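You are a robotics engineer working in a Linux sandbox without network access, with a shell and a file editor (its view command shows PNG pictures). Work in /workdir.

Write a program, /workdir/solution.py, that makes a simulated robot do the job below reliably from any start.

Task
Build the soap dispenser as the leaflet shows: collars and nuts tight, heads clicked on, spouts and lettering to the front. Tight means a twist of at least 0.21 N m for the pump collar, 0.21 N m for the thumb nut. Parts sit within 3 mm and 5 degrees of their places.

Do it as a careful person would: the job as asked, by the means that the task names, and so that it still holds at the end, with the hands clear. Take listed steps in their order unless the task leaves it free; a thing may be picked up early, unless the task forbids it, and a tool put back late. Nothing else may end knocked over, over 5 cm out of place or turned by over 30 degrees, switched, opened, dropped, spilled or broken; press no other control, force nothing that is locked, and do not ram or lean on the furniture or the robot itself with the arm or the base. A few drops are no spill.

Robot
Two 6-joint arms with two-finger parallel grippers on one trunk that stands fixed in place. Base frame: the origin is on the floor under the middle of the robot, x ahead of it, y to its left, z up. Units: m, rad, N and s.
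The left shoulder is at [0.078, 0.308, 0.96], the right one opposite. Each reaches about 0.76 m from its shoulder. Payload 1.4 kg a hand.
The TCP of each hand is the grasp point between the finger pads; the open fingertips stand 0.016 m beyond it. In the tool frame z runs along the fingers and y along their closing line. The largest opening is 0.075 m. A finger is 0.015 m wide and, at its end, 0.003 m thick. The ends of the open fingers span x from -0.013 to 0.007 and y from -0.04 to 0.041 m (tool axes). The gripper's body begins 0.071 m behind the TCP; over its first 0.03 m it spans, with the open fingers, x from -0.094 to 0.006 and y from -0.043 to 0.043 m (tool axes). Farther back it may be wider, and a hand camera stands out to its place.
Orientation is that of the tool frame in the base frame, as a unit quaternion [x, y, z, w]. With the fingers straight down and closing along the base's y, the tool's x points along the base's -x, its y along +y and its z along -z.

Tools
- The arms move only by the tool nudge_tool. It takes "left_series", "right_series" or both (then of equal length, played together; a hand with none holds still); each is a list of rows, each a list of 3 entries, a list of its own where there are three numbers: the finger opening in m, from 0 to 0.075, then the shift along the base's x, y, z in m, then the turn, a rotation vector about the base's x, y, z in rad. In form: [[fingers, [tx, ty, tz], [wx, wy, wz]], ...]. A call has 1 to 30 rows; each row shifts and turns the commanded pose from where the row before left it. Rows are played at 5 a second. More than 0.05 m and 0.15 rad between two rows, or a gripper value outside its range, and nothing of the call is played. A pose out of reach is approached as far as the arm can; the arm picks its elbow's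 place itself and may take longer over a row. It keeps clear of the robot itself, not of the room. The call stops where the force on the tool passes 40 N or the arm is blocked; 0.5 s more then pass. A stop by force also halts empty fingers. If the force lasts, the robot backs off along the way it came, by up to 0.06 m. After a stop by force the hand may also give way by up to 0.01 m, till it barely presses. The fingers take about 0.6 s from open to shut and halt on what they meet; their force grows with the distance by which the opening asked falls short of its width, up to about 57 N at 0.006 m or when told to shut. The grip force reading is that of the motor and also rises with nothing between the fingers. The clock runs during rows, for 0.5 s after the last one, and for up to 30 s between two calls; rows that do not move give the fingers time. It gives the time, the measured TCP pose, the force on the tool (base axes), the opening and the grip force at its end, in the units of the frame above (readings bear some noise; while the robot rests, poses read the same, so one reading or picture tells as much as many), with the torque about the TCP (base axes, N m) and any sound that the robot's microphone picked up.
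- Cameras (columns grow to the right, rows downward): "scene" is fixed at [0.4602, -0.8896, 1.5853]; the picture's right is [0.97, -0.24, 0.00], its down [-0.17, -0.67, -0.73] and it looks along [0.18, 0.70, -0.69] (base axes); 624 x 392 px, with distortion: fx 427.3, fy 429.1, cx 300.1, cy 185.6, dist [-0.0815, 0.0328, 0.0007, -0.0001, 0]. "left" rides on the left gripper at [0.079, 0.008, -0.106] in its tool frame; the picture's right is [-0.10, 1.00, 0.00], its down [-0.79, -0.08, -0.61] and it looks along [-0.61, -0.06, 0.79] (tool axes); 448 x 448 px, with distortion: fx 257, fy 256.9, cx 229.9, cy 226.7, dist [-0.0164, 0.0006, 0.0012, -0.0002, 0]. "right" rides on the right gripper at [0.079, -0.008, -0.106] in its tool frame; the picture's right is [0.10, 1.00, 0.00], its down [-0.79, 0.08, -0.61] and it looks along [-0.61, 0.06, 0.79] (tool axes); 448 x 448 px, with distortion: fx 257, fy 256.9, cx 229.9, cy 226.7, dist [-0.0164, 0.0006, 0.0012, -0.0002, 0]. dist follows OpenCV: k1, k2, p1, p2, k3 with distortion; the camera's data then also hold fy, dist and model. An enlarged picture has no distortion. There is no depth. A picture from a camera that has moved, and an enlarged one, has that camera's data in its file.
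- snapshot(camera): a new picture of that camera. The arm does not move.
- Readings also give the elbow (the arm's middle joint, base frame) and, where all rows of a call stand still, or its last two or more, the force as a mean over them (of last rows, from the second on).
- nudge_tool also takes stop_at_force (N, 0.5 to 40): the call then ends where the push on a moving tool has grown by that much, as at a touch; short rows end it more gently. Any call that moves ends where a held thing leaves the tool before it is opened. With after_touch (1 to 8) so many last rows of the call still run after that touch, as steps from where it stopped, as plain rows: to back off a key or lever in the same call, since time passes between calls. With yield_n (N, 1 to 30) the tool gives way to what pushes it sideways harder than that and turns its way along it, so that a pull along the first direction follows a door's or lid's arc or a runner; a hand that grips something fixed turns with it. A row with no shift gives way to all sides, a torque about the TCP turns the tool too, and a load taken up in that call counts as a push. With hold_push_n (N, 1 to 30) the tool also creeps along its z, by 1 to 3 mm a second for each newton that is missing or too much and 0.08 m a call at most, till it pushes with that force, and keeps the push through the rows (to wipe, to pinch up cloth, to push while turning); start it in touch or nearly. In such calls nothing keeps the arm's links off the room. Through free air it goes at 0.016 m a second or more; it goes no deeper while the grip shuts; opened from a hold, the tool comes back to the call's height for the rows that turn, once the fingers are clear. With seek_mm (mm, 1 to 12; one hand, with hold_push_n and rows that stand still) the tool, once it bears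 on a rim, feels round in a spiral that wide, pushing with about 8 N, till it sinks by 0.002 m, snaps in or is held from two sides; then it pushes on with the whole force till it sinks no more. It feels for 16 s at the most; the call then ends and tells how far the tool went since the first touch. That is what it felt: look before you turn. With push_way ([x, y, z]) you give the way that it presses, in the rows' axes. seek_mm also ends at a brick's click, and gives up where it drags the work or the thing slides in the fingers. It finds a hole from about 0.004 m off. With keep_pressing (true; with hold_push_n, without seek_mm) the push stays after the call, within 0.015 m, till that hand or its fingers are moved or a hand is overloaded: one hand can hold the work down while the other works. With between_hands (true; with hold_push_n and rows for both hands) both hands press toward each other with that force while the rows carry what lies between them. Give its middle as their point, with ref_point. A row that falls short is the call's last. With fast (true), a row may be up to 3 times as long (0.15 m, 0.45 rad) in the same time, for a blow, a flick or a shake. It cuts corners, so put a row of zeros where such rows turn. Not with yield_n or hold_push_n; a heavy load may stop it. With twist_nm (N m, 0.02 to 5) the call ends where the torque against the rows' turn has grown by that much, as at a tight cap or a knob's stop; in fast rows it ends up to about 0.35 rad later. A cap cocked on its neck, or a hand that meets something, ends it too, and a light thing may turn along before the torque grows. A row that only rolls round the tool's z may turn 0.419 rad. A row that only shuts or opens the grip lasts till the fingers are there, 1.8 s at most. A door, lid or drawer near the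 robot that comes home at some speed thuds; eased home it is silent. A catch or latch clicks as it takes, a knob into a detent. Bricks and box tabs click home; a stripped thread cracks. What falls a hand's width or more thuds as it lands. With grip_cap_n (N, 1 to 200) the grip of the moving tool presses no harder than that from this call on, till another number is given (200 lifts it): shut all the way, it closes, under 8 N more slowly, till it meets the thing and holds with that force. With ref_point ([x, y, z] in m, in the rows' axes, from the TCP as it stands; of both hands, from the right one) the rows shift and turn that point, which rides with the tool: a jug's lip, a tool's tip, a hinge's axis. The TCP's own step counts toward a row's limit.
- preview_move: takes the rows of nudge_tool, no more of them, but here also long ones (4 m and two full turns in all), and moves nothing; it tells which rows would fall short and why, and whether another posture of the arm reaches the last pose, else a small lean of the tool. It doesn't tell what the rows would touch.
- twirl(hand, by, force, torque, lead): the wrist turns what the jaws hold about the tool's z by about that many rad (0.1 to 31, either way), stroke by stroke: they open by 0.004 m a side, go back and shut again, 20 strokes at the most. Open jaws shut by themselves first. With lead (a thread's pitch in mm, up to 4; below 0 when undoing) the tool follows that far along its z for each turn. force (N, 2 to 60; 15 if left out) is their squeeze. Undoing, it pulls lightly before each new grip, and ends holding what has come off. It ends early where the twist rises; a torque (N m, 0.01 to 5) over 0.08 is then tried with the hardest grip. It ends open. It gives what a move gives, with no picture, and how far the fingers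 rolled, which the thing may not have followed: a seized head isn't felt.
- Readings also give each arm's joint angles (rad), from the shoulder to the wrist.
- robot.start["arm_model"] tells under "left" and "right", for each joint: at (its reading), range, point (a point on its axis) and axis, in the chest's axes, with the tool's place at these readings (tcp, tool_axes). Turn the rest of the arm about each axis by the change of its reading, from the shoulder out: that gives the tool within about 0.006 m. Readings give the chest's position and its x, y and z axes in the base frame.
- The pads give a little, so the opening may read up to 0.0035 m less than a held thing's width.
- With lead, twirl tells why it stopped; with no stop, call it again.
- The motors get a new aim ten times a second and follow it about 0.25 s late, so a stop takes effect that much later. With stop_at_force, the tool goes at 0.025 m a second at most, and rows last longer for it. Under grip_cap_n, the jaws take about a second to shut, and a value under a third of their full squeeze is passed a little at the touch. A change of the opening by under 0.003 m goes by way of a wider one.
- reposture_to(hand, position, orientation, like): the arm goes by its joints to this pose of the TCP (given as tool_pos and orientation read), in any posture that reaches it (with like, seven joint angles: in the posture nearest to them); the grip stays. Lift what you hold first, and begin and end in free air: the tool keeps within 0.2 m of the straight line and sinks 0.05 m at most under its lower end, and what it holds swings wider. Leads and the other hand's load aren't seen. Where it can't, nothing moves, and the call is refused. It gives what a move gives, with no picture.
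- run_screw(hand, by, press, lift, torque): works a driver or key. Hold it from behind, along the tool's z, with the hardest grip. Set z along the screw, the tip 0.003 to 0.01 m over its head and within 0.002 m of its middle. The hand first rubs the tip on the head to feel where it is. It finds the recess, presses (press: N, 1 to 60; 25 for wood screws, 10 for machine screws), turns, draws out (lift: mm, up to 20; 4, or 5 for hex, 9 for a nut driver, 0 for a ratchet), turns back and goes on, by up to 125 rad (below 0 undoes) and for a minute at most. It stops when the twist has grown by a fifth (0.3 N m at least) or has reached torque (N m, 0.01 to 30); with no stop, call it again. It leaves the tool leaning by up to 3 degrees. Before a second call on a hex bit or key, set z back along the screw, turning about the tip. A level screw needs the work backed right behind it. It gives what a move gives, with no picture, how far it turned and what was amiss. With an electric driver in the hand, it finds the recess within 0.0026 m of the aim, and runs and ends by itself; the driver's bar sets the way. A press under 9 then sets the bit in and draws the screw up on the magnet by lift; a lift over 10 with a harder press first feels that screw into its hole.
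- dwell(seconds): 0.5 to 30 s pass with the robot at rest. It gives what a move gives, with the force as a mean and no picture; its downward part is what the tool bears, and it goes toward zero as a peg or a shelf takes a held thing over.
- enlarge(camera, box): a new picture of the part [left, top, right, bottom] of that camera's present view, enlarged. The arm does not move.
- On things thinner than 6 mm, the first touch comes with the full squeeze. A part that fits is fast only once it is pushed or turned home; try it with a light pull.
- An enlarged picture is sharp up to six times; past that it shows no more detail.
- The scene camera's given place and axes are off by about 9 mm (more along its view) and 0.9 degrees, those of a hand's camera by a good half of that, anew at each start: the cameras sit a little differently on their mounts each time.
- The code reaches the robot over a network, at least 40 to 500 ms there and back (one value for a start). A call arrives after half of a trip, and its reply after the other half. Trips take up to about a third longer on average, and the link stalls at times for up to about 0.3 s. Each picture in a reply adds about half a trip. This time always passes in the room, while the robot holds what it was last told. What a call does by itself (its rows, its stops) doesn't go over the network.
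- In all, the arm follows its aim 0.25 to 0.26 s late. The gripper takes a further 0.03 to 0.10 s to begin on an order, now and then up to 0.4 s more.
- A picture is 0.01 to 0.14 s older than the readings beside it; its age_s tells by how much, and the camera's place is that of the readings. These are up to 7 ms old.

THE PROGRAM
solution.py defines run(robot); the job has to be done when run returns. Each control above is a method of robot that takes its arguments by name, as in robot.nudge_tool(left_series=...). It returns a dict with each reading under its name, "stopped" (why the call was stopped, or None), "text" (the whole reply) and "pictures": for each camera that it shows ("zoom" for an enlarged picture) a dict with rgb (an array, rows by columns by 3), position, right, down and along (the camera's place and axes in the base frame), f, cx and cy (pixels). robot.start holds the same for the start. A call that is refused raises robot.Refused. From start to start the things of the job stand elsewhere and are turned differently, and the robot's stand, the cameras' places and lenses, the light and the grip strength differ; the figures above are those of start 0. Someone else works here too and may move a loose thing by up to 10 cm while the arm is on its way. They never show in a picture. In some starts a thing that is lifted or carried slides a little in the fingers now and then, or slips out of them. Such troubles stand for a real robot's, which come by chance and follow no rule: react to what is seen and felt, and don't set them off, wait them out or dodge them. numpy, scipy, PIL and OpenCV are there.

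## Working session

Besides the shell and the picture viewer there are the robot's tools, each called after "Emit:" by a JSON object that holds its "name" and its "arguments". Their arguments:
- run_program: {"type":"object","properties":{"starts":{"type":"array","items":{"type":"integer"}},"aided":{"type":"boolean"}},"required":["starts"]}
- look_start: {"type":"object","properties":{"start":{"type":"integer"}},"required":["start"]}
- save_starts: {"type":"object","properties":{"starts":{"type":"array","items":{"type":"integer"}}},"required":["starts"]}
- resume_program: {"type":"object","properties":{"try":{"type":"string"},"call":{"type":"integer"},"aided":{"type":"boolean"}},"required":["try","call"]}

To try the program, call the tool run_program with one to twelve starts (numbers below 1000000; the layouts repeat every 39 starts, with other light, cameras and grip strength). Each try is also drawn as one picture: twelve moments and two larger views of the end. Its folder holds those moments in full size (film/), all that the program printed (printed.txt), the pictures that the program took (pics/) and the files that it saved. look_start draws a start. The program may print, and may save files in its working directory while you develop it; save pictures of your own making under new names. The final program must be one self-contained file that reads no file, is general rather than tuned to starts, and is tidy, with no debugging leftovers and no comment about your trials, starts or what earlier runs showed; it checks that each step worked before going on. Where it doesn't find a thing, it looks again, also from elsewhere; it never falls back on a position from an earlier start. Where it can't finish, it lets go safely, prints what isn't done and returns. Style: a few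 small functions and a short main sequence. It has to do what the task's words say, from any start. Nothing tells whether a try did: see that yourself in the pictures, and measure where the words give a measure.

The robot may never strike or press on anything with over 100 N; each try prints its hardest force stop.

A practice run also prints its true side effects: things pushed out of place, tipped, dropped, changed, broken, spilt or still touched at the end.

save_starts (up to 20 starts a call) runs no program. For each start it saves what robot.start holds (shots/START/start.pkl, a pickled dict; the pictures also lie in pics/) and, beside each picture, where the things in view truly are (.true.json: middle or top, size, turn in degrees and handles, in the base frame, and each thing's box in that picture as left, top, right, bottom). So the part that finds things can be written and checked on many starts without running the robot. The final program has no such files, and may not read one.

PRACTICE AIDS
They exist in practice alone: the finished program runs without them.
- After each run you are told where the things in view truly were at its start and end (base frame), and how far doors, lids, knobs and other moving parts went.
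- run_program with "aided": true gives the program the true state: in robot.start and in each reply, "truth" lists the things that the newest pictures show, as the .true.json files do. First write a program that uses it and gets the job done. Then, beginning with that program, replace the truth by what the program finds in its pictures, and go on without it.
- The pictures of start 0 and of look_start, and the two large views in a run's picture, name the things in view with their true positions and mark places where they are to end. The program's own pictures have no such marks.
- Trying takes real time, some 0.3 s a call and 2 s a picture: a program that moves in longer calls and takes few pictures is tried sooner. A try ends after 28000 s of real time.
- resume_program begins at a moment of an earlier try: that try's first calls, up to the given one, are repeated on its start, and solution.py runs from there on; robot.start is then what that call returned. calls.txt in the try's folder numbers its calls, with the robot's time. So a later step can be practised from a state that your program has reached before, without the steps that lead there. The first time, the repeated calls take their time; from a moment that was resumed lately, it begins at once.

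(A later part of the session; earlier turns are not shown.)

```bash
cd /workdir && cat src/a_geom.py src/b_shape.py
```

```text
"""Builds the soap dispenser with two soft, loosely calibrated arms.

The hand cameras fit edge models of the parts.  One Kalman filter turns these fits into the places of
all things and the errors of the arms, so each part is steered home by what is seen next to it.
Every part has its origin under its middle, z up and its front towards -x.
"""
import collections
import copy
import functools
import itertools

import cv2
import numpy as np
from scipy.spatial import ConvexHull
from scipy.spatial.transform import Rotation

MM = 1e-3
DEG = np.pi / 180
X, Y, Z = range(3)
UP = np.array([0., 0., 1.])
TABLE, MAT = .75, .008


class Trouble(Exception):
    """A step did not work out."""


# ---------------------------------------------------------------- geometry

def shift(*p):
    T = np.eye(4)
    T[:3, 3] = p[0] if len(p) == 1 else p
    return T


def turn(axis, angle):
    T = np.eye(4)
    i, j = (axis + 1) % 3, (axis + 2) % 3
    T[i, i] = T[j, j] = np.cos(angle)
    T[j, i] = np.sin(angle)
    T[i, j] = -T[j, i]
    return T


def inv(T):
    out = np.eye(4)
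    out[:3, :3] = T[:3, :3].T
    out[:3, 3] = -T[:3, 3] @ T[:3, :3]
    return out


def apply(T, points):
    return np.asarray(points) @ T[:3, :3].T + T[:3, 3]


def unit(v):
    return v / (np.linalg.norm(v, axis=-1, keepdims=True) + 1e-12)


def exp6(d):
    T = shift(d[:3])
    T[:3, :3] = Rotation.from_rotvec(d[3:]).as_matrix()
    return T


def log6(T):
    return np.r_[T[:3, 3], Rotation.from_matrix(T[:3, :3]).as_rotvec()]


def adjoint(T):
    R, (x, y, z) = T[:3, :3], T[:3, 3]
    return np.block([[R, np.array([[0, -z, y], [z, 0, -x], [-y, x, 0]]) @ R], [0 * R, R]])


def gap(A, B):
    """The shift of the origin and the turn that take pose A to pose B, in the outer axes."""
    return np.r_[B[:3, 3] - A[:3, 3], Rotation.from_matrix(B[:3, :3] @ A[:3, :3].T).as_rotvec()]


def nudged(T, d):
    """The pose that lies the gap d from T."""
    out = exp6(d) @ T
    out[:3, 3] = T[:3, 3] + d[:3]
    return out


def between(A, B, share):
    return nudged(A, share * gap(A, B))


def heading(T):
    return np.arctan2(T[1, 0], T[0, 0])


def wrap(angle):
    return (angle + np.pi) % (2 * np.pi) - np.pi


def doubt(level, height=0., tilt=0., yaw=0.):
    """Standard deviations of a pose, given in mm and degrees."""
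    return np.array([level * MM, level * MM, height * MM, tilt * DEG, tilt * DEG, yaw * DEG]) + 1e-5


def hand_at(point, yaw, pitch):
    """A tool pose: fingers down, then swung forward by pitch, with forward lying along yaw."""
    return shift(point) @ turn(Z, yaw) @ turn(Y, np.pi - pitch)


# ---------------------------------------------------------------- arm kinematics

SHOULDER, UPPER, FORE, RISE, WRIST, CRANK, FINGER = .02, .264, .245, .06, .074, .044, .1663
AXES = Z, Y, Y, Y, X, Z
LINKS = np.eye(4), shift(SHOULDER, 0, 0), shift(0, 0, UPPER), shift(FORE, 0, RISE), shift(0, 0, -WRIST), np.eye(4)
FLANGE = shift(-CRANK, 0, -FINGER) @ turn(Y, np.pi)
MASSES = np.array([0, 1.3, 1, .45, .35, .75])
CENTROIDS = np.array([[0, 0, 0, 1], [0, 0, .13, 1], [.125, 0, .05, 1], [0, 0, -.05, 1], [0, 0, -.01, 1], [0, 0, -.08, 1]])
STRAIGHT = -np.arctan2(FORE, RISE)
LOWEST = np.array([-2.5, -1.53, STRAIGHT + .15, -3.1, -1.53, -2.05])
HIGHEST = np.array([2.5, 2.05, 1.48, -.04, 1.53, 2.05])


def joint_frames(base, q):
    """The frames of the six joints, followed by that of the tool."""
    frames = [shift(base)]
    for link, axis, angle in zip(LINKS, AXES, q):
        frames.append(frames[-1] @ link @ turn(axis, angle))
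    return np.array(frames[1:] + [frames[-1] @ FLANGE])


def joint_twists(frames, about):
    """How each joint (column) moves the point about and turns the tool."""
    axes = frames[range(6), :3, AXES]
    return np.c_[np.cross(axes, about - frames[:6, :3, 3]), axes].T


def gravity_torques(frames):
    lift = [joint_twists(frames, (frame @ centroid)[:3])[Z] for frame, centroid in zip(frames, CENTROIDS)]
    return -9.8 * MASSES @ np.tril(lift)


def solve_joints(base, T):
    """Elbow-up joint angles for one or many tool poses; a pose out of reach gets a straight elbow."""
    x, y, z = np.moveaxis((T @ [-CRANK, 0, -FINGER, 1])[..., :3] - base, -1, 0)
    swing = np.arctan2(y, x)
    c, s = np.cos(swing)[..., None], np.sin(swing)[..., None]
    R = T[..., :3, :3] * [-1, 1, -1]
    ahead, aside = c * R[..., 0, :] + s * R[..., 1, :], c * R[..., 1, :] - s * R[..., 0, :]
    lean = np.arctan2(ahead[..., 2], R[..., 2, 2])
    r, h = np.hypot(x, y) - SHOULDER + WRIST * np.sin(lean), z + WRIST * np.cos(lean)
    fore = np.hypot(FORE, RISE)
    bend = np.arccos(np.clip((r * r + h * h - UPPER ** 2 - fore ** 2) / (2 * UPPER * fore), -1, 1))
    upper = np.arctan2(r, h) - np.arctan2(fore * np.sin(bend), UPPER + fore * np.cos(bend))
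    elbow = bend + STRAIGHT
    return np.stack([swing, upper, elbow, lean - upper - elbow, -np.arcsin(np.clip(aside[..., 2], -1, 1)),
                     np.arctan2(aside[..., 0], aside[..., 1])], -1)


# ---------------------------------------------------------------- models of things (given in mm)

def circle(radius, z, x=0., y=0., count=40):
    t = np.linspace(0, 2 * np.pi, count, endpoint=False)
    return np.c_[x + radius * np.cos(t), y + radius * np.sin(t), np.full(count, z)]


def oblong(xs, ys, z, radius=0.):
    corners = np.array([[xs[1], ys[1]], [xs[0], ys[1]], [xs[0], ys[0]], [xs[1], ys[0]]])
    centres = corners - radius * np.array([[1, 1], [-1, 1], [-1, -1], [1, -1]])
    t = (np.arange(4)[:, None] + np.linspace(0, 1, 5 if radius else 1)) * np.pi / 2
    flat = (centres[:, None] + radius * np.stack([np.cos(t), np.sin(t)], 2)).reshape(-1, 2)
    return np.c_[flat, np.full(len(flat), z)]


def about(middle, half):
    return middle - half, middle + half


class Shape:
    """Convex solids, whose outlines show as edges, and creases drawn on them."""

    def __init__(self, colour=None, turns=1):
        self.colour, self.turns = colour, [turn(Z, 2 * np.pi * k / turns) for k in range(turns)]
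        self.points, self.creases, self.solids = np.zeros((0, 3)), np.zeros((0, 2), int), []
        self.blocks, self.cloud, self.core = np.zeros((0, 7)), np.zeros((0, 3)), np.zeros((0, 3))
        self.rests, self.grips = [np.eye(4)], []

    def add(self, points):
        self.points = np.r_[self.points, np.asarray(points) * MM]
        return np.arange(len(self.points) - len(points), len(self.points))

    def crease(self, points, closed=True):
        ids = self.add(points)
        self.creases = np.r_[self.creases, np.c_[ids, np.roll(ids, -1)][:len(ids) if closed else -1]]
        return self

    def solid(self, *parts, rounding=0., outlined=True):
        """Adds the hull of these points, a rounded block around it, and points all over and well inside it."""
        ids = self.add(np.concatenate(parts))
        planes = np.unique(ConvexHull(self.points[ids]).equations.round(6), axis=0)
        self.solids.append((ids, planes, outlined))
        low, high = self.points[ids].min(0), self.points[ids].max(0)
        self.blocks = np.r_[self.blocks, [[*(low + high) / 2, *(high - low) / 2, rounding * MM]]]
        grid = np.array(list(itertools.product(*(np.linspace(a, b, min(int((b - a) / .014) + 3, 21))
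                                                 for a, b in zip(low, high)))))
        grid = grid[(grid @ planes[:, :3].T + planes[:, 3]).max(1) < 2 * MM]
        self.cloud = np.r_[self.cloud, grid]
        some = np.random.default_rng(0).choice(grid, int(2.5 * len(grid) ** .45))
        self.core = np.r_[self.core, some + np.clip((low + high) / 2 - some, -.005, .005) * .6]
        return self

    def box(self, xs, ys, zs, radius=0.):
        low, high = (oblong(xs, ys, z, radius) for z in zs)
        if not radius:
            for edge in zip(low, high):
                self.crease(edge, closed=False)
        return self.solid(low, high, rounding=radius).crease(high).crease(low)

    def lathe(self, *profile, x=0., y=0., rims=()):
        """A convex turned solid through (radius, z) points; rims lists the points that show as creases."""
        for i in rims:
            self.crease(circle(*profile[i], x, y))
        return self.solid(*(circle(*point, x, y) for point in profile), rounding=max(profile)[0])

    def pipe(self, start, end, radius):
        ring = circle(radius, 0, count=16)
        ring = ring[:, :1] * [0, 1, 0] + ring[:, 1:2] * np.cross(unit(np.subtract(end, start)), [0, 1, 0])
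        return self.solid(start + ring, end + ring)

    def middle(self):
        return (self.points.min(0) + self.points.max(0)) / 2

    def resting(self, *leans):
        """Sets the ways to rest on a floor, each as a turn about the thing's own z and a tilt, in degrees."""
        self.rests = []
        for spin, tilt in leans:
            T = turn(Y, tilt * DEG) @ turn(Z, spin * DEG) @ shift(-self.middle())
            self.rests.append(shift(0, 0, -apply(T, self.points)[:, Z].min()) @ T)
        return self

    def held(self, point, width, yaws, pitches, cost=0.):
        """Adds grips that pinch the thing about this point."""
        for yaw, pitch in itertools.product(yaws, pitches):
            tool = hand_at(np.array(point) * MM, yaw * DEG, pitch * DEG) @ shift(-PINCH)
            balls = hand_balls(width * MM + .006)
            if (self.distance(apply(tool, balls[:, :3])) > balls[:, 3]).all():
                self.grips.append(Grip(tool, width * MM, cost))
        return self

    def distance(self, points):
        centres, halves, rounding = self.blocks[:, :3], self.blocks[:, 3:6], self.blocks[:, 6]
        outside = lambda a, b: np.hypot(np.maximum(a, 0), np.maximum(b, 0)) + np.minimum(np.maximum(a, b), 0)
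        x, y, z = np.moveaxis(abs(points[..., None, :] - centres) - halves, -1, 0)
        return outside(outside(x + rounding, y + rounding) - rounding, z).min(-1)

    def hides(self, points, eye, grow):
        """Which of these points cannot be seen from the eye when the solids are grown."""
        hidden, rays = np.zeros(len(points), bool), unit(points - eye)
        middles, radii = self.blocks[:, :3] - eye, np.linalg.norm(self.blocks[:, 3:6], axis=1) + .003
        grazed = (middles ** 2).sum(1) - (rays @ middles.T) ** 2 < radii ** 2
        for k in np.flatnonzero(grazed.any(0)):
            near, planes = grazed[:, k], self.solids[k][1]
            at_point = points[near] @ planes[:, :3].T + planes[:, 3] - grow
            at_eye = planes[:, :3] @ eye + planes[:, 3] - grow
            crossing = at_point / (at_point - at_eye + 1e-12)
            enters = np.where(at_point > 0, np.where(at_eye > 0, 2, crossing), 0).max(1)
            leaves = np.where((at_eye > 0) & (at_point <= 0), crossing, 1).min(1)
            hidden[near] |= enters < leaves
        return hidden


# ---------------------------------------------------------------- the hand

Grip = collections.namedtuple('Grip', 'tool width cost')
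WIDEST = .075
PINCH = np.array([-1, 0, 9]) * MM     # the spot on the pads that meets a part
FINGER_EDGE = np.array([(-59.7, 2.9, -47), (-17.2, .1, .1), (-4.2, 0, 14.2), (6, .1, 14.9), (6.4, 2.8, 16),
                        (6.6, 7.8, -12.6), (6.6, 15.8, -31.9)])
FINGER_BALLS = np.array([(5, 14.5, 1.5), (-3, 13, 1.5), (4.5, 6, 2), (-9, 6, 2), (4, -3, 2.5), (-6, -3, 2.5),
                         (-17, -3, 2), (3, -13, 4), (-11, -13, 4), (-26, -13, 3), (0, -30, 6), (-18, -30, 6),
                         (-40, -30, 5), (-3, -52, 9), (-28, -52, 9), (-56, -52, 9)])
BODY_BALLS = np.array([(x, y, -93, 23) for x in (-72, -44, -16) for y in (-21, 21)] + [
    (-44, 0, -130, 36), (-44, 0, -170, 40), (20, 0, -125, 12), (55, 0, -120, 12), (86, 0, -114, 24)])


@functools.lru_cache(None)
def hand_shape(opening):
    """The hand as its camera sees it, at an opening in mm."""
    shape = Shape()
    tip = [(-4.2, 0, 14.2), (6.4, 0, 16), (6.4, 2.8, 16), (-17.2, 0, 0)]
    neck = [(6.6, 0, -12.6), (6.6, 7.8, -12.6), (-28.6, 0, -12.6)]
    root = [(6.6, 0, -56), (6.6, 27, -56), (-68, 2, -56), (-68, 20, -56)]
    for side in 1, -1:
        edge, *rings = ((np.array(ring) + [0, opening / 2, 0]) * [1, side, 1] for ring in (FINGER_EDGE, tip, neck, root))
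        shape.crease(edge, closed=False).solid(*rings[:2], outlined=False).solid(*rings[1:], outlined=False)
    return shape.solid(*(oblong((-94, 10), (-70, 70), z) for z in (-60, -75)), outlined=False)


def hand_balls(opening):
    """Spheres (x, y, z, radius) that fill the hand."""
    x, z, radius = FINGER_BALLS.T * MM
    return np.concatenate([np.c_[x, side * (opening / 2 + radius), z, radius] for side in (1, -1)] + [BODY_BALLS * MM])


# ---------------------------------------------------------------- the kit

AROUND, SQUARE, STEEP = range(0, 360, 15), range(0, 360, 90), (8, 15, 22, 30, 38, 46)
ROWS = {'green': 68, 'purple': 0, 'orange': -68}
POSTS = 124, -124


def bracket_shape():
    shape = Shape('grey').box((-43, 28), (-138, 138), (0, 28), 5).box((28, 30.7), (-100, 100), (0, 77.2))
    for y in ROWS.values():
        shape.crease(oblong(about(0, 21.9), about(y, 24.9), 28)).crease(oblong(about(-34, 2.9), about(y, 22.9), 28))
    for y in POSTS:
        shape.lathe((7, 28), (7, 115.6), y=y, rims=[1]).lathe((4, 115.6), (4, 135.3), (3.3, 136), y=y)
        shape.held((0, y, 80), 14, AROUND, (10, 20, 30, 40, 50, 60), .5)
    return shape.held((29.3, 0, 58), 2.7, (90, 270), (8, 15))


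def plate_shape(colour):
    shape = Shape(colour).box((-1.95, 1.95), (-21.9, 21.9), (0, 29.9)).resting((0, 90), (180, 90))
    return shape.held((0, 0, 24), 44, (0,), STEEP).held((0, 0, 24), 4, (90, 270), STEEP, .7)


def refill_shape(colour):
    rings = [oblong(about(0, 16.1 + 5 * np.sin(t)), about(0, 19.1 + 5 * np.sin(t)), z, 5 * np.sin(t) + .01)
             for t in np.linspace(0, np.pi / 2, 4) for z in (5 - 5 * np.cos(t), 104 + 5 * np.cos(t))]
    shape = Shape(colour, 2).solid(*rings, rounding=5).lathe((11.4, 109), (11.4, 123), (10.9, 124))
    shape.crease(circle(8.5, 124)).resting((0, 0), (0, 90), (90, 90))
    for z, cost in (88, 0), (62, .2), (30, .8):
        shape.held((0, 0, z), 48, (0, 180), range(-180, 180, 12), cost)
        shape.held((0, 0, z), 42, (90, 270), range(-180, 180, 12), cost)
    return shape.held((0, 0, 119), 23, AROUND, (20, 35, 50, 62), 1)


def insert_shape():
    shape = Shape('grey', 24).lathe((2.55, 0), (2.55, 73)).lathe((2.55, 73), (7.5, 83), (7.5, 113))
    shape.lathe((11.6, 113), (11.6, 115), rims=[1]).lathe((6.45, 115), (6.45, 129.8), (5.5, 130.8))
    shape.lathe((3.95, 130.8), (3.95, 138.2), (3.2, 139)).resting((0, 85.4))
    return shape.held((0, 0, 125), 13, AROUND, (22, 30, 38, 46, 54))


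def collar_shape():
    shape = Shape('black', 24).lathe((15.5, 0), (15.5, 14.2), (14.5, 17), rims=[2]).crease(circle(7.15, 17))
    return shape.held((0, 0, 11), 31, AROUND, STEEP)


def bar_shape():
    shape = Shape('grey', 2).box((-23, 23), (-138, 138), (0, 8), 6)
    for radius, ys in (17.1, ROWS.values()), (4.55, POSTS):
        for y in ys:
            shape.crease(circle(radius, 8, y=y))
    return shape.held((0, 0, 6), 46, (90, 270), STEEP)


def nut_shape():
    shape = Shape('gold', 24).lathe((13, 0), (14, 4), (14, 10), (13, 14.2), rims=[3]).crease(circle(4.4, 14.2))
    return shape.held((0, 0, 10.5), 28, AROUND, STEEP)


def head_shape():
    shape = Shape('grey').lathe((12, 9.6), (12, 19.1), (11, 20.2), rims=[1, 2]).lathe((6.4, 0), (6.4, 9.6))
    shape.pipe((-11, 0, 15.8), (-30, 0, 15.8), 3.8).pipe((-30, 0, 15.8), (-36, 0, 11), 3.8)
    return shape.held((0, 0, 15), 24, range(-60, 61, 15), STEEP)


def left_mat_shape():
    shape = Shape('blue').box((-35, 204), (-142.4, 142.4), (-8, 0), 10)
    shape.core = shape.core[shape.core[:, X] > .03]
    for y in 100, -100:
        shape.box((-29.8, 29.8), about(y, 5), (0, 8))
    for y in 90, 0, -90:
        shape.box(about(75, 7.7), about(y, 27.7), (0, 10.5), 2)
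    return shape


def right_mat_shape():
    shape = Shape('blue').box((-230, 27), (-120, 120), (-8, 0), 9).box((-19.5, 19.5), (-99, 99), (107.5, 117), 3)
    for y in 95.7, -95.7:
        shape.box((-19.5, 19.5), about(y, 3.3), (0, 107.5))
    return shape


def room_shape():
    """The table, its cluttered back and the wall, as they lie around the right mat."""
    shape = Shape()
    for xs, ys, zs in (((-280, 600), (-900, 1030), (-200, -8)), ((55, 600), (-900, 460), (-8, 230)),
                       ((172, 600), (460, 1030), (-8, 230)), ((-900, 600), (1030, 1100), (-200, 700))):
        shape.box(xs, ys, zs)
    return shape
```

```bash
cd /workdir && cat src/c_see.py
```

```text
# ---------------------------------------------------------------- fitting models to pictures

# hue and its tolerance in degrees, least and most saturation
COLOURS = {'green': (135, 35, .25, 1), 'purple': (268, 32, .2, 1), 'orange': (28, 13, .62, 1),
           'gold': (50, 20, .4, 1), 'blue': (205, 22, .22, 1), 'grey': (0, 180, 0, .24), 'black': (0, 180, 0, .5)}
GOOD_FIT, GOOD_FIND = .17, .2


def camera_pose(picture):
    T = shift(picture['position'])
    T[:3, :3] = Rotation.from_matrix(np.c_[picture['right'], picture['down'], picture['along']]).as_matrix()
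    return T


class View:
    """An undistorted picture, its edges, and the screens (shape, pose, margin) that stand in the way."""

    def __init__(self, picture):
        self.focus, self.centre = picture['f'], np.array([picture['cx'], picture['cy']])
        self.size, self.screens, self.masks = np.array(picture['rgb'].shape[1::-1]), [], {}
        self.smooth = cv2.GaussianBlur(picture['rgb'].astype(np.float32), (0, 0), 1)
        light = self.smooth.mean(2, keepdims=True)
        layers = np.concatenate([light, 1.5 * (self.smooth - light)], 2)
        gx, gy = cv2.Sobel(layers, -1, 1, 0) / 8, cv2.Sobel(layers, -1, 0, 1) / 8
        xx, xy, yy = (gx * gx).sum(2), (gx * gy).sum(2), (gy * gy).sum(2)
        floor = 3 * np.sqrt(np.median(xx + yy)) + .024 * cv2.GaussianBlur(light, (0, 0), 4) + .05
        self.tensor = np.stack([xx, xy, yy, floor], 2).astype(np.float32)

    def pixels(self, points):
        return points[..., :2] / points[..., 2:] * self.focus + self.centre

    def rays(self, pixels):
        return np.c_[(pixels - self.centre) / self.focus, np.ones(len(pixels))]

    def mask(self, colour):
        if colour not in self.masks:
            hue, saturation, value = cv2.split(cv2.cvtColor(self.smooth / 255, cv2.COLOR_RGB2HSV))
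            middle, tolerance, least, most = COLOURS[colour]
            lit = value < .5 * np.percentile(value, 75) if colour == 'black' else value > .06
            self.masks[colour] = (lit & (abs((hue - middle + 180) % 360 - 180) <= tolerance)
                                  & (saturation >= least) & (saturation <= most))
        return self.masks[colour]

    def inside(self, pixels):
        return ((pixels > 3) & (pixels < self.size - 4)).all(-1)

    def sample(self, layer, pixels):
        u, v = np.moveaxis(np.clip(np.round(pixels), 0, self.size - 1).astype(int), -1, 0)
        return layer[v, u]

    def screened(self, points, own=None):
        """Which points, given in the camera's frame, lie behind a screen."""
        hidden = np.zeros(len(points), bool)
        for shape, pose, margin in self.screens:
            if shape is not own:
                hidden |= shape.hides(apply(inv(pose), points), inv(pose)[:3, 3], margin)
        return hidden

    def shadow(self, *screens):
        """The pixels that these screens cover."""
        layer = np.zeros(self.size[::-1], np.uint8)
        for shape, pose, _ in screens:
            for ids, _, _ in shape.solids:
                seen = apply(pose, shape.points[ids])
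                if seen[:, Z].min() > .01:
                    cv2.fillConvexPoly(layer, cv2.convexHull(self.pixels(seen).astype(np.int32)), 1)
        return cv2.dilate(layer, np.ones((7, 7))) > 0

    def tint(self, shape, T):
        """The share of a shape's visible inside that has its colour."""
        core = apply(T, shape.core)
        core = core[self.inside(self.pixels(core)) & ~self.screened(core, shape)]
        return self.sample(self.mask(shape.colour), self.pixels(core)).mean() if shape.colour and len(core) else 1.

    def blurred(self, sigma):
        other = copy.copy(self)
        other.tensor = cv2.GaussianBlur(self.tensor, (0, 0), sigma)
        return other

    def edges(self, pixels, normals):
        """The strength of an edge across these normals, raw and on a scale from 0 to 1."""
        xx, xy, yy, floor = np.moveaxis(
            cv2.remap(self.tensor, pixels.astype(np.float32), None, cv2.INTER_LINEAR), -1, 0)
        a, b = normals.astype(np.float32).T[..., None]
        across = np.maximum(xx * a * a + 2 * xy * a * b + yy * b * b, 0)
        strength = np.maximum(np.sqrt(across) - 1.5 * np.sqrt(np.maximum(xx + yy - across, 0)), 0)
        return strength, (strength / (strength + floor + 1e-3)) ** 2


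class Outline:
    """Evenly spaced points on the edges of a shape that can be seen in a view."""

    def __init__(self, view, shape, T, step=4., screened=True):
        seen = apply(T, shape.points)
        flat = view.pixels(np.c_[seen[:, :2], np.maximum(seen[:, 2], .005)])
        pairs = [shape.creases]
        for ids, _, outlined in shape.solids:
            if outlined:
                hull = ids[cv2.convexHull(flat[ids].astype(np.float32), returnPoints=False)[:, 0]]
                pairs.append(np.c_[hull, np.roll(hull, -1)])
        pairs = np.concatenate(pairs)
        pairs = pairs[(seen[pairs, 2] > .02).all(1)]
        lengths = np.linalg.norm(flat[pairs[:, 1]] - flat[pairs[:, 0]], axis=1).clip(0, 2000)
        marks = np.arange(step / 2, lengths.sum(), step)
        which = np.searchsorted(np.cumsum(lengths), marks)
        self.view, self.pairs = view, pairs[which]
        self.shares = 1 - (np.cumsum(lengths)[which] - marks) / lengths[which]
        self.bind(shape)
        if screened:
            self.keep(view.inside(view.pixels(apply(T, self.points))))
            self.keep(~view.screened(apply(T, self.points), shape))
        self.keep(~shape.hides(self.points, inv(T)[:3, 3], -.15 * MM))

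    def thinned(self, count):
        self.keep(np.linspace(0, len(self.points) - 1, min(len(self.points), count)).astype(int))
        return self

    def bind(self, shape):
        start, end = shape.points[self.pairs.T]
        self.points, self.tangents = start + self.shares[:, None] * (end - start), unit(end - start)

    def keep(self, chosen):
        for name in 'pairs', 'shares', 'points', 'tangents':
            setattr(self, name, getattr(self, name)[chosen])

    def project(self, T):
        """Pixels and edge normals of the points, and how the pixels move with the pose."""
        seen = apply(T, self.points)
        slope = np.concatenate([np.tile(np.eye(2), (len(seen), 1, 1)), -seen[:, :2, None] / seen[:, 2:, None]], 2)
        slope = slope * (self.view.focus / seen[:, 2:, None]) @ T[:3, :3]
        along = unit(np.einsum('nij,nj->ni', slope, self.tangents))
        motion = np.concatenate([slope, np.cross(self.points[:, None], slope)], 2)
        return self.view.pixels(seen), along[:, ::-1] * [1, -1], motion

    def match(self, T, sigma):
        """For each point the offset of the best edge nearby, its worth, and the offset's slope in the pose."""
        pixels, normals, motion = self.project(T)
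        steps = np.arange(-np.ceil(3 * sigma) - 1, np.ceil(3 * sigma) + 2)
        strength, worth = self.view.edges(pixels[:, None] + steps[:, None] * normals[:, None], normals)
        a, b, c = strength[:, :-2], strength[:, 1:-1], strength[:, 2:]
        offsets = steps[1:-1] + np.clip((a - c) / np.minimum(a - 2 * b + c, -1e-6) / 2, -.5, .5)
        worth = np.where((b >= a) & (b > c), worth[:, 1:-1] * np.exp(-(offsets / sigma) ** 2 / 2), 0)
        best = np.arange(len(pixels)), worth.argmax(1)
        return offsets[best], worth[best], np.einsum('ni,nij->nj', normals, motion)


def ball_grid(radii, limit):
    """Integer points inside an ellipsoid, or None if there are too many."""
    grid = np.zeros((1, 0))
    for k, radius in enumerate(radii):
        ticks = np.arange(-int(radius), int(radius) + 1)
        grid = np.c_[np.repeat(grid, len(ticks), 0), np.tile(ticks, len(grid))]
        grid = grid[((grid / radii[:k + 1]) ** 2).sum(1) <= 1]
        if len(grid) > limit:
            return None
    return grid


def peaks(scores, places, apart, count):
    """Indices of the best scores whose places lie apart."""
    scores, found = scores.copy(), []
    while len(found) < count and len(scores) and scores.max() > -1:
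        found.append(scores.argmax())
        scores[np.linalg.norm(places - places[found[-1]], axis=1) < apart] = -1
    return found


def guesses(view, shape, T, cov, count):
    """Searches the doubt about a pose; gives the likeliest poses and the coarseness in pixels."""
    outline = Outline(view, shape, T).thinned(110)
    if len(outline.points) < 12:
        return [], 0
    pixels, normals, motion = outline.project(T)
    root = np.linalg.cholesky(cov)
    _, sizes, ways = np.linalg.svd(np.einsum('ni,nij->nj', normals, motion) @ root / len(pixels) ** .5, False)
    step = 2.2
    while (grid := ball_grid(3.2 * sizes / step + 1e-6, 9000)) is None:
        step *= 1.2
    sigmas = grid * step / (sizes + 1e-6)
    moves = sigmas @ ways @ root.T
    spots = pixels[:, None] + (motion @ moves.T).transpose(0, 2, 1)
    scores = view.blurred(step / 2).edges(spots, normals)[1].mean(0) * np.exp(-(sigmas ** 2).sum(1) / 80)
    return [T @ exp6(moves[i]) for i in peaks(scores, grid, 2.3, count)], step


class Fit:
    """A pose refined on the edges in a view, from a guess and against an expectation."""

    def __init__(self, view, shape, guess, expected, cov, sigma):
        self.pose, self.score, self.count, self.tint, self.surprise = guess, 0, 0, 0, 0
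        prior = np.linalg.inv(cov)
        for stage in np.geomspace(max(sigma, 1.2), 1.2, 4):
            outline = Outline(view, shape, self.pose)
            if len(outline.points) < 12:
                return
            for last in 0, 0, 1:
                offsets, worth, slope = outline.match(self.pose, stage)
                self.weight, self.pull = (slope.T * worth / stage ** 2 @ term for term in (slope, offsets))
                off = log6(inv(expected) @ self.pose)
                if not last or stage > 1.3:
                    self.pose = self.pose @ exp6(np.linalg.solve(self.weight + prior, self.pull - prior @ off))
        self.score, self.count, self.surprise = worth.mean(), len(worth), off @ prior @ off
        self.tint = view.tint(shape, self.pose)
        self.temper(outline.points)

    def temper(self, points, flaw=.12 * MM):
        """Limits the trust in the fit by what a small flaw of the model would do to it."""
        middle, eye = points.mean(0), inv(self.pose)[:3, 3]
        ratio = flaw / np.linalg.norm(points.std(0))
        floor = np.diag([flaw ** 2 / 2] * 3 + [ratio ** 2] * 3)
        floor[:3, :3] += np.outer(middle - eye, middle - eye) * ratio ** 2 / 4
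        carry = adjoint(shift(middle))
        damp = np.linalg.inv(np.eye(6) + self.weight @ carry @ floor @ carry.T)
        self.weight, self.pull = damp @ self.weight, damp @ self.pull

    def merit(self):
        return self.score * (.4 + .6 * self.tint) * np.exp(-self.surprise / 120)


def best_fit(view, shape, expected, cov, count=3):
    cov = cov + np.diag(doubt(.2, .2, .1, .1) ** 2)
    poses, step = guesses(view, shape, expected, cov, count)
    return max((Fit(view, shape, pose, expected, cov, 1.2 * step) for pose in poses), key=Fit.merit, default=None)


def pinned(view, shape, T, cov, pixels):
    """The doubt about a pose that is left once its place in the picture is known to so many pixels."""
    motion = Outline(view, shape, T, screened=False).project(T)[2].mean(0) / pixels
    return np.linalg.inv(np.linalg.inv(cov + np.diag(doubt(.2, .2, .1, .1) ** 2)) + motion.T @ motion)


def halo(view, shape, T):
    """Points, in the shape's frame, that are seen just outside of it."""
    points = shape.points[cv2.convexHull(view.pixels(apply(T, shape.points)).astype(np.float32), returnPoints=False)[:, 0]]
    points = np.r_[points, points[:1]]
    along = np.r_[0, np.cumsum(np.linalg.norm(np.diff(points, axis=0), axis=1))]
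    ring = np.transpose([np.interp(np.linspace(0, along[-1], 32), along, axis) for axis in points.T])
    sight = unit(ring - inv(T)[:3, 3])
    outward = unit(np.cross(np.gradient(ring, axis=0), sight))
    outward *= np.sign((outward * (ring - ring.mean(0))).sum())
    return ring + outward * (.012 * along[-1] + 3 * T[Z, 3] / view.focus)


def coloured_share(view, colour, pixels):
    clear = view.inside(pixels) & ~view.sample(view.blind, pixels)
    return (view.sample(view.mask(colour), pixels) & clear).sum(-1) / (clear.sum(-1) + 1e-9), clear.mean(-1)


def sightings(view, shape, to_camera, poses, spacing):
    """Scores poses in the room, all turned alike, by colour and by edges blurred to the spacing in pixels."""
    seen = lambda points, places: view.pixels(apply(to_camera, points @ poses[0, :3, :3].T + places[:, None]))
    scores, places = np.zeros(len(poses)), poses[:, :3, 3]
    pixels = seen(shape.core, places)
    tint, in_view = coloured_share(view, shape.colour, pixels)
    tiles = np.where((tint > .55) & (in_view > .45), pixels.mean(1) // (32 * spacing) @ [1, 100], np.nan)
    for tile in np.unique(tiles[tiles == tiles]):
        ids = np.flatnonzero(tiles == tile)
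        ids = ids[np.argsort(-tint[ids])[:400]]
        T = to_camera @ poses[ids[0]]
        outline = Outline(view, shape, T, 2 * spacing, screened=False).thinned(90)
        if len(outline.points) > 5:
            pixels = seen(outline.points, places[ids])
            worth = view.edges(pixels.swapaxes(0, 1), outline.project(T)[1])[1].T
            clear = view.inside(pixels) & ~view.sample(view.blind, pixels)
            spill = coloured_share(view, shape.colour, seen(halo(view, shape, T), places[ids]))[0]
            scores[ids] = ((worth * clear).sum(1) / (.6 * clear.sum(1) + .4 * clear.shape[1])
                           * tint[ids] ** 2 * (1 - spill / 2) ** 3)
    return scores
```

```bash
cd /workdir && cat src/d_arm.py src/e_cell.py
```

```text
# ---------------------------------------------------------------- what is believed about poses

class Belief:
    """A Kalman filter over the errors of all its members: arms, cameras and things."""

    def __init__(self):
        self.cov, self.members = np.zeros((0, 0)), []

    def join(self, member, size):
        member.belief, member.slot = self, slice(len(self.cov), len(self.cov) + size)
        self.cov = np.pad(self.cov, (0, size))
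        self.members.append(member)

    def fade(self, slot, keep, spread):
        """Scales down what is known of some errors and adds fresh doubt to them."""
        keep = keep * np.ones(len(spread))
        self.cov[slot] *= keep[:, None]
        self.cov[:, slot] *= keep
        self.cov[slot, slot] += np.diag(np.square(spread))

    def relation(self, viewer, thing):
        """The pose of a thing in the viewer's frame, and how it changes with the errors."""
        pose = thing.pose()
        return inv(viewer.pose()) @ pose, adjoint(inv(pose)) @ (thing.twists() - viewer.twists())

    def expect(self, viewer, thing):
        pose, J = self.relation(viewer, thing)
        return pose, J @ self.cov @ J.T

    def learn(self, viewer, thing, seen, weight, pull=0):
        total = np.zeros(len(self.cov))
        for _ in range(3):
            pose, J = self.relation(viewer, thing)
            gain = self.cov @ J.T @ np.linalg.inv(np.eye(6) + weight @ J @ self.cov @ J.T)
            step = gain @ (weight @ (log6(inv(pose) @ seen) + J @ total) + pull) - total
            total += step
            for member in self.members:
                member.correct(step[member.slot])
        self.cov -= gain @ weight @ J @ self.cov
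        self.cov = (self.cov + self.cov.T) / 2


class Thing:
    """Something with a pose in the frame of its parent: the room (None), an arm or another thing."""

    def __init__(self, belief, name, shape=None):
        self.name, self.shape, self.parent, self.local = name, shape, None, None
        belief.join(self, 6)

    def put(self, parent, local, spread):
        self.parent, self.local = parent, local
        self.belief.fade(self.slot, 0, spread)

    def loosen(self, spread):
        self.belief.fade(self.slot, 1, spread)

    def attach(self, parent):
        """Changes the parent and keeps what is known of the pose."""
        pose, twists = self.pose(), self.twists()
        self.parent = parent
        self.local = inv(self.outer()) @ pose
        change = np.eye(len(self.belief.cov))
        change[self.slot] += adjoint(inv(self.outer() @ shift(self.local[:3, 3]))) @ (twists - self.twists())
        self.belief.cov = change @ self.belief.cov @ change.T

    def outer(self):
        return self.parent.pose() if self.parent else np.eye(4)

    def pose(self):
        return self.outer() @ self.local

    def twists(self):
        J = self.parent.twists() if self.parent else np.zeros((6, len(self.belief.cov)))
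        J[:, self.slot] = adjoint(self.outer() @ shift(self.local[:3, 3]))
        return J

    def correct(self, step):
        if self.local is not None:
            self.local = nudged(self.local, step)


# ---------------------------------------------------------------- one arm

DEAD_BAND = np.array([5, 18, 14, 14, 14, 13]) * 1e-3     # how far friction lets a joint trail its command
STIFFNESS = np.array([80, 80, 80, 10, 10, 10])           # N m per rad
# A joint's error is an offset, a sag under gravity, a backlash and a drift that changes as the arm moves.
ERRORS = np.array([[0] * 6, [0, 1, 3, 7, 7, 0], [-3, -1, 0, 0, -2, -3], [0] * 6]) * 1e-3
ERROR_SPREAD = np.array([[35] * 6, [0, 1, 2, 5, 5, 0], [1.5, 1, 1, 1, 2, 2], [1.5, 1.5, 2, 4, 4, 4]]) * 1e-3


class Arm:
    def __init__(self, robot, belief, name):
        self.robot, self.name, self.side = robot, name, 1 if name == 'left' else -1
        self.base, self.lens = np.array([.06, .3 * self.side, .96]), robot.start['pictures'][name]
        belief.join(self, ERRORS.size)
        belief.fade(self.slot, 0, ERROR_SPREAD.ravel())
        self.errors, self.way, self.lead, self.held = ERRORS.copy(), np.zeros(6), np.zeros(6), None
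        self.opening, self.command = WIDEST, self.tool_reading(robot.start)
        self.q = solve_joints(self.base, self.command)
        self.read(robot.start)
        self.mount = inv(self.command) @ camera_pose(self.lens)
        self.camera = Thing(belief, 'camera')
        self.camera.put(self, self.mount, doubt(4.5, 4.5, .4, .4))

    def tool_reading(self, reply):
        T = shift(reply[self.name + '_tool_pos'])
        T[:3, :3] = Rotation.from_quat(reply[self.name + '_orientation']).as_matrix()
        return T

    def read(self, reply):
        self.width, self.squeeze = reply[self.name + '_gripper_width'], reply[self.name + '_gripper_force']
        self.arrive(solve_joints(self.base, self.tool_reading(reply)))

    def arrive(self, q):
        keep = np.exp(-np.linalg.norm(q - self.q) / .6)
        self.q = q
        self.errors[-1] *= keep
        self.belief.fade(slice(self.slot.stop - 6, self.slot.stop), keep, ERROR_SPREAD[-1] * np.sqrt(1 - keep ** 2))

    def causes(self, q):
        return np.array([np.ones(6), gravity_torques(joint_frames(self.base, q)), self.way, np.ones(6)])

    def error(self, q):
        return (self.errors * self.causes(q)).sum(0)

    def joints(self):
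        return self.q + self.error(self.q)

    def frames(self):
        return joint_frames(self.base, self.joints())

    def pose(self):
        return self.frames()[-1]

    def twists(self):
        J = np.zeros((6, len(self.belief.cov)))
        J[:, self.slot] = np.tile(joint_twists(self.frames(), np.zeros(3)), 4) * self.causes(self.q).ravel()
        return J

    def correct(self, step):
        self.errors += step.reshape(-1, 6)

    def slack(self, T):
        """How far the joints stay from their limits in one or many tool poses."""
        q = solve_joints(self.base, T)
        read = q - self.errors[0]
        return np.minimum(np.minimum(read - LOWEST, HIGHEST - read).min(-1), q[..., 2] - LOWEST[2])

    def lag(self):
        return solve_joints(self.base, self.command) - self.q

    def send(self, commands, **options):
        """Plays commanded joint angles, one a row."""
        rows, limit = [], np.array([.049, .148]) * (3 if options.get('fast') else 1)
        for q in commands:
            target = joint_frames(self.base, np.clip(q, LOWEST, HIGHEST))[-1]
            step = gap(self.command, target)
            count = int((np.linalg.norm(step.reshape(2, 3), axis=1) / limit).max()) + 1
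            rows += [[self.opening, *(step / count).reshape(2, 3).tolist()]] * count
            self.command = target
        for first in range(0, len(rows), 30):
            reply = self.robot.nudge_tool(**{self.name + '_series': rows[first:first + 30]}, **options)
            self.read(reply)
            if reply['stopped']:
                self.regain(reply)
                raise Trouble(f'the {self.name} arm was stopped: {reply["stopped"]}')
        return reply

    def regain(self, reply):
        """Works out the commanded pose from the motors' effort, after the robot has changed it."""
        frames = joint_frames(self.base, self.q)
        effort = -np.r_[reply[self.name + '_force'], reply[self.name + '_ft_torque']]
        self.lead = effort @ joint_twists(frames, frames[-1, :3, 3]) / STIFFNESS
        self.command = joint_frames(self.base, self.q + self.lead)[-1]

    def follow(self, path, pace=1., hold=2, **options):
        """Moves along true joint angles, leading each joint by its dead band."""
        path = np.array([self.q] + [q - self.error(q) for q in path])
        tools = [joint_frames(self.base, q)[-1] for q in path]
        steps = np.linalg.norm(np.reshape(list(map(gap, tools, tools[1:])), (-1, 2, 3)), axis=2)
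        along = np.r_[0, np.cumsum((steps / [.04, .125]).max(1) / pace + 1e-6)]
        count = int(along[-1] + 1.6 * min(along[-1], 1)) + 1
        speed = np.minimum(np.minimum(.55 * np.arange(1, count + 1), .15 * np.arange(count, 0, -1) ** 1.6), 1)
        marks = np.cumsum(speed) / speed.sum() * along[-1]
        commands, anchor = [], self.q
        for q in np.transpose([np.interp(marks, along, joint) for joint in path.T]):
            moves = abs(q - anchor) > .002
            way, anchor = np.where(moves, np.sign(q - anchor), self.way), np.where(moves, q, anchor)
            self.lead, self.way = self.lead + DEAD_BAND * (way - self.way), way
            commands.append(q + self.lead)
        return self.send(commands + commands[-1:] * hold, **options)

    def sweep(self, poses, **options):
        """Moves through tool poses by the joints."""
        self.lead = DEAD_BAND * self.way
        corners = [self.joints(), *solve_joints(self.base, np.array(poses))]
        return self.follow([q for a, b in zip(corners, corners[1:]) for q in np.linspace(a, b, 7)[1:]], **options)

    def slide(self, *poses, pace=.4, **options):
        """Moves through tool poses along straight lines."""
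        corners = [self.pose(), *poses]
        line = [between(a, b, share) for a, b in zip(corners, poses) for share in (.25, .5, .75, 1)]
        return self.follow(solve_joints(self.base, np.array(line)), pace, **options)

    def settle(self, target, tip, allowed, tries=8):
        """Creeps until the point tip of the tool and its turn are as near the target as allowed."""
        urge, asked, before = np.zeros(6), np.zeros(6), self.q
        for _ in range(tries):
            frames = self.frames()
            now = frames[-1] @ shift(tip)
            miss = gap(now, target @ shift(tip)) / allowed
            if abs(miss).max() < 1:
                return True
            J = joint_twists(frames, now[:3, 3]) / allowed[:, None]
            step = least_effort(J, miss, self.way)
            way = np.where(step != 0, np.sign(step), self.way)
            stuck = (way == self.way) & (abs(asked) > 0) & (abs(self.q - before) < .4 * abs(asked))
            urge = np.where(stuck & (step != 0), .0015 * way, 0)
            self.lead, self.way = self.lag() + .85 * DEAD_BAND * (way - self.way), way
            asked, before = step, self.q
            self.send([self.q + step + urge + self.lead] * 2)
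        return False

    def grip(self, opening, force=200):
        self.opening = float(np.clip(opening, 0, WIDEST))
        self.send([solve_joints(self.base, self.command)], grip_cap_n=force)

    def photograph(self, points=None, margin=.01):
        """An enlarged view of these points of the room, or the whole view."""
        size = len(self.lens['rgb']) - 1
        middle, half = np.full(2, size / 2), size / 2
        if points is not None:
            seen = apply(inv(self.camera.pose()), points)
            depth = np.maximum(seen[:, 2:], .04)
            pixels = np.clip(seen[:, :2] / depth * self.lens['f'] + [self.lens['cx'], self.lens['cy']], 0, size)
            half = np.clip(np.ptp(pixels, axis=0).max() / 2 + margin * self.lens['f'] / depth.mean(), 38, half)
            middle = np.clip((pixels.min(0) + pixels.max(0)) / 2, half, size - half)
        picture = self.robot.enlarge(camera=self.name, box=np.r_[middle - half, middle + half].tolist())['pictures']['zoom']
        self.arrive(solve_joints(self.base, camera_pose(picture) @ inv(self.mount)))
        return View(picture)


def least_effort(J, miss, way):
    """Joint steps that remove a scaled miss, sparing the big joints and all reversals if it can."""
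    ease = np.array([2, 2, 2, 6, 6, 6]) * 1e-3 * max(1, abs(miss).max() / 2)
    solve = lambda free: ease * free * np.linalg.solve(
        (J * ease * free).T @ (J * ease * free) + .1 * np.eye(6), (J * ease * free).T @ miss)
    free = np.ones(6)
    for joint in np.argsort(abs(solve(free)) / ease):
        trial = free * (np.arange(6) != joint)
        if (joint < 3 or solve(free)[joint] * way[joint] < 0) and abs(miss - J @ solve(trial)).max() < .6:
            free = trial
    return solve(free)


# ---------------------------------------------------------------- the work place and how it is looked at

NESTED, ADRIFT = doubt(1.5, .4, 2, 2), doubt(60, .4, .3, 8)


def apparent_radius(view, arm, shape):
    """About how many pixels a shape on the table reaches from its middle."""
    return view.focus / (arm.camera.pose()[Z, 3] - TABLE) * np.linalg.norm(np.ptp(shape.points, axis=0)) / 2.4


class Cell:
    """The arms, the things, and what the cameras tell about them."""

    def __init__(self, robot):
        self.belief = belief = Belief()
        self.left, self.right = self.arms = [Arm(robot, belief, name) for name in ('left', 'right')]
        self.mats = [Thing(belief, 'left mat', left_mat_shape()), Thing(belief, 'right mat', right_mat_shape())]
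        self.room, self.shelf = room_shape(), Shape().box((-100, 130), (-420, 420), (840, 895))
        self.bracket = Thing(belief, 'bracket', bracket_shape())
        self.plates = [Thing(belief, colour + ' plate', plate_shape(colour)) for colour in ROWS]
        self.refills = [Thing(belief, colour + ' refill', refill_shape(colour)) for colour in ROWS]
        self.inserts, self.collars, self.heads, self.nuts, (self.bar,) = (
            [Thing(belief, f'{name} {k + 1}', shape()) for k in range(count)] for name, shape, count in (
                ('insert', insert_shape, 3), ('collar', collar_shape, 3), ('head', head_shape, 3),
                ('nut', nut_shape, 2), ('lock bar', bar_shape, 1)))

    def known(self, *but):
        return [thing for thing in self.belief.members
                if getattr(thing, 'shape', None) and thing.local is not None and thing not in but]

    def floor(self, points):
        """Index of the mat under each point, or -1 for the table."""
        index = np.full(len(points), -1)
        for k, mat in enumerate(self.mats):
            if mat.local is not None:
                block = mat.shape.blocks[0]
                index[(abs(apply(inv(mat.pose()), points) - block[:3]) < block[3:6])[:, :2].all(1)] = k
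        return index

    def hang_screens(self, view, arm, thing):
        to_camera = inv(arm.camera.pose())
        view.screens = [(other.shape, to_camera @ other.pose(), 0 if other is thing.parent else .6 * MM)
                        for other in self.known(thing)]
        view.screens += [(hand_shape(round(each.width / MM)), to_camera @ each.pose(), (1.5 if each is arm else 8) * MM)
                         for each in self.arms]

    def measure(self, view, arm, thing):
        """Fits a thing near where it is believed to be, and learns from the fit if it is good."""
        self.hang_screens(view, arm, thing)
        fit = best_fit(view, thing.shape, *self.belief.expect(arm.camera, thing))
        good = fit is not None and fit.count >= 25 and fit.merit() > GOOD_FIT and fit.surprise < 40
        if good:
            self.belief.learn(arm.camera, thing, fit.pose, fit.weight, fit.pull)
        return good

    def look(self, arm, *things, at=None, margin=.012):
        """Measures things in one picture that frames them, or the points at; tells which were seen."""
        points = np.concatenate([apply(thing.pose(), thing.shape.points) for thing in things]) if at is None else at
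        view = arm.photograph(points, margin)
        return [self.measure(view, arm, thing) for thing in things]

    def measure_fingers(self, arm):
        """Learns from the fingers' outline how the camera sits on the hand."""
        view = arm.photograph(apply(arm.pose(), np.zeros((1, 3))), arm.width / 2 + .024)
        fit = best_fit(view, hand_shape(round(arm.width / MM)), *self.belief.expect(arm.camera, arm), 5)
        good = fit is not None and fit.merit() > .25
        if good:
            self.belief.learn(arm.camera, arm, fit.pose, fit.weight, fit.pull)
        return good

    def resting_poses(self, view, arm, thing, region, spacing, yaws):
        """Batches of poses, turned alike, in which a thing could rest on pixels of its colour."""
        shape, camera = thing.shape, arm.camera.pose()
        mask = cv2.dilate(view.mask(shape.colour).astype(np.uint8), np.ones((5, 5))) | view.blind
        pixels = np.mgrid[:view.size[0]:spacing, :view.size[1]:spacing].reshape(2, -1).T
        rays = view.rays(pixels[view.sample(mask, pixels) > 0]) @ camera[:3, :3].T
        rays = rays[rays[:, Z] < -.1]
        bulk = shape.blocks[shape.blocks[:, 3:6].prod(1).argmax(), :3]
        for rest in shape.rests:
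            on = lambda level: camera[:3, 3] + rays * ((level + apply(rest, bulk)[Z] - camera[Z, 3]) / rays[:, Z])[:, None]
            places = on(TABLE + MAT * ((self.floor(on(TABLE + MAT / 2)) >= 0) | (thing in self.mats)))
            places = places[region(places)]
            for yaw in yaws(rest) if len(places) else ():
                poses = np.tile(turn(Z, yaw) @ rest, (len(places), 1, 1))
                poses[:, :3, 3] = places - poses[0, :3, :3] @ bulk
                yield poses

    def likely_poses(self, view, arm, thing, region, sector, spacing):
        shape, to_camera = thing.shape, inv(arm.camera.pose())
        step = np.clip(1.5 * spacing / apparent_radius(view, arm, shape), 3 * DEG, 15 * DEG)

        def yaws(rest):
            half = min(sector, np.pi / len(shape.turns)) if rest[Z, Z] ** 2 > .99 else np.pi
            return np.arange(-int(half / step), int(half / step) + 1) * step

        batches, blurred = list(self.resting_poses(view, arm, thing, region, spacing, yaws)), view.blurred(spacing / 2)
        if not batches:
            return []
        poses = np.concatenate(batches)
        scores = np.concatenate([sightings(blurred, shape, to_camera, batch, spacing) for batch in batches])
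        best = np.argsort(-scores)[:min(3000, (scores > scores.max() / 3).sum())]
        marks = np.c_[poses[best, :3, 3], poses[best, 2, :3] * .03, poses[best, :2, 2] * .03, poses[best, :2, 0] * .03 / len(shape.turns)]
        return [poses[best[k]] for k in peaks(scores[best], marks, .018, 6)]

    def discover(self, view, arm, thing, region, sector=np.pi, nests=()):
        """Searches a view for a thing that sits in one of its nests, or rests in a region, turned within a sector."""
        thing.parent, thing.local = None, None
        self.hang_screens(view, arm, thing)
        view.blind = view.shadow(*view.screens[-2:])
        spacing = int(np.clip(apparent_radius(view, arm, thing.shape) / 16, 3, 11))
        for options in lambda: nests, lambda: [(None, T) for T in self.likely_poses(view, arm, thing, region, sector, spacing)]:
            tried = [(*self.try_pose(view, arm, thing, *option, spacing), option) for option in options()]
            merit, fit, (parent, local) = max(tried, key=lambda entry: entry[0], default=(0, None, (None, None)))
            if merit > GOOD_FIND:
                thing.put(parent, local, NESTED if parent else ADRIFT)
                return fit
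        thing.parent, thing.local = None, None

    def try_pose(self, view, arm, thing, parent, local, spacing):
        thing.put(parent, local, NESTED if parent else ADRIFT)
        if self.crowded(thing):
            return 0, None
        self.hang_screens(view, arm, thing)
        shape, (expected, cov) = thing.shape, self.belief.expect(arm.camera, thing)
        fit = best_fit(view, shape, expected, cov if parent else pinned(view, shape, expected, cov, spacing), 2)
        if not fit or fit.count < 20:
            return 0, None
        spill = 0 if parent else coloured_share(view, shape.colour, view.pixels(apply(fit.pose, halo(view, shape, fit.pose))))[0]
        return fit.merit() * fit.tint * (1 - spill / 2) ** 2, fit

    def crowded(self, thing):
        """Whether a thing, as it is believed to lie, would be deep inside another."""
        core = apply(thing.pose(), thing.shape.core)
        return any((other.shape.distance(apply(inv(other.pose()), core)) < 0).mean() > .3
                   for other in self.known(thing, *self.mats))
```

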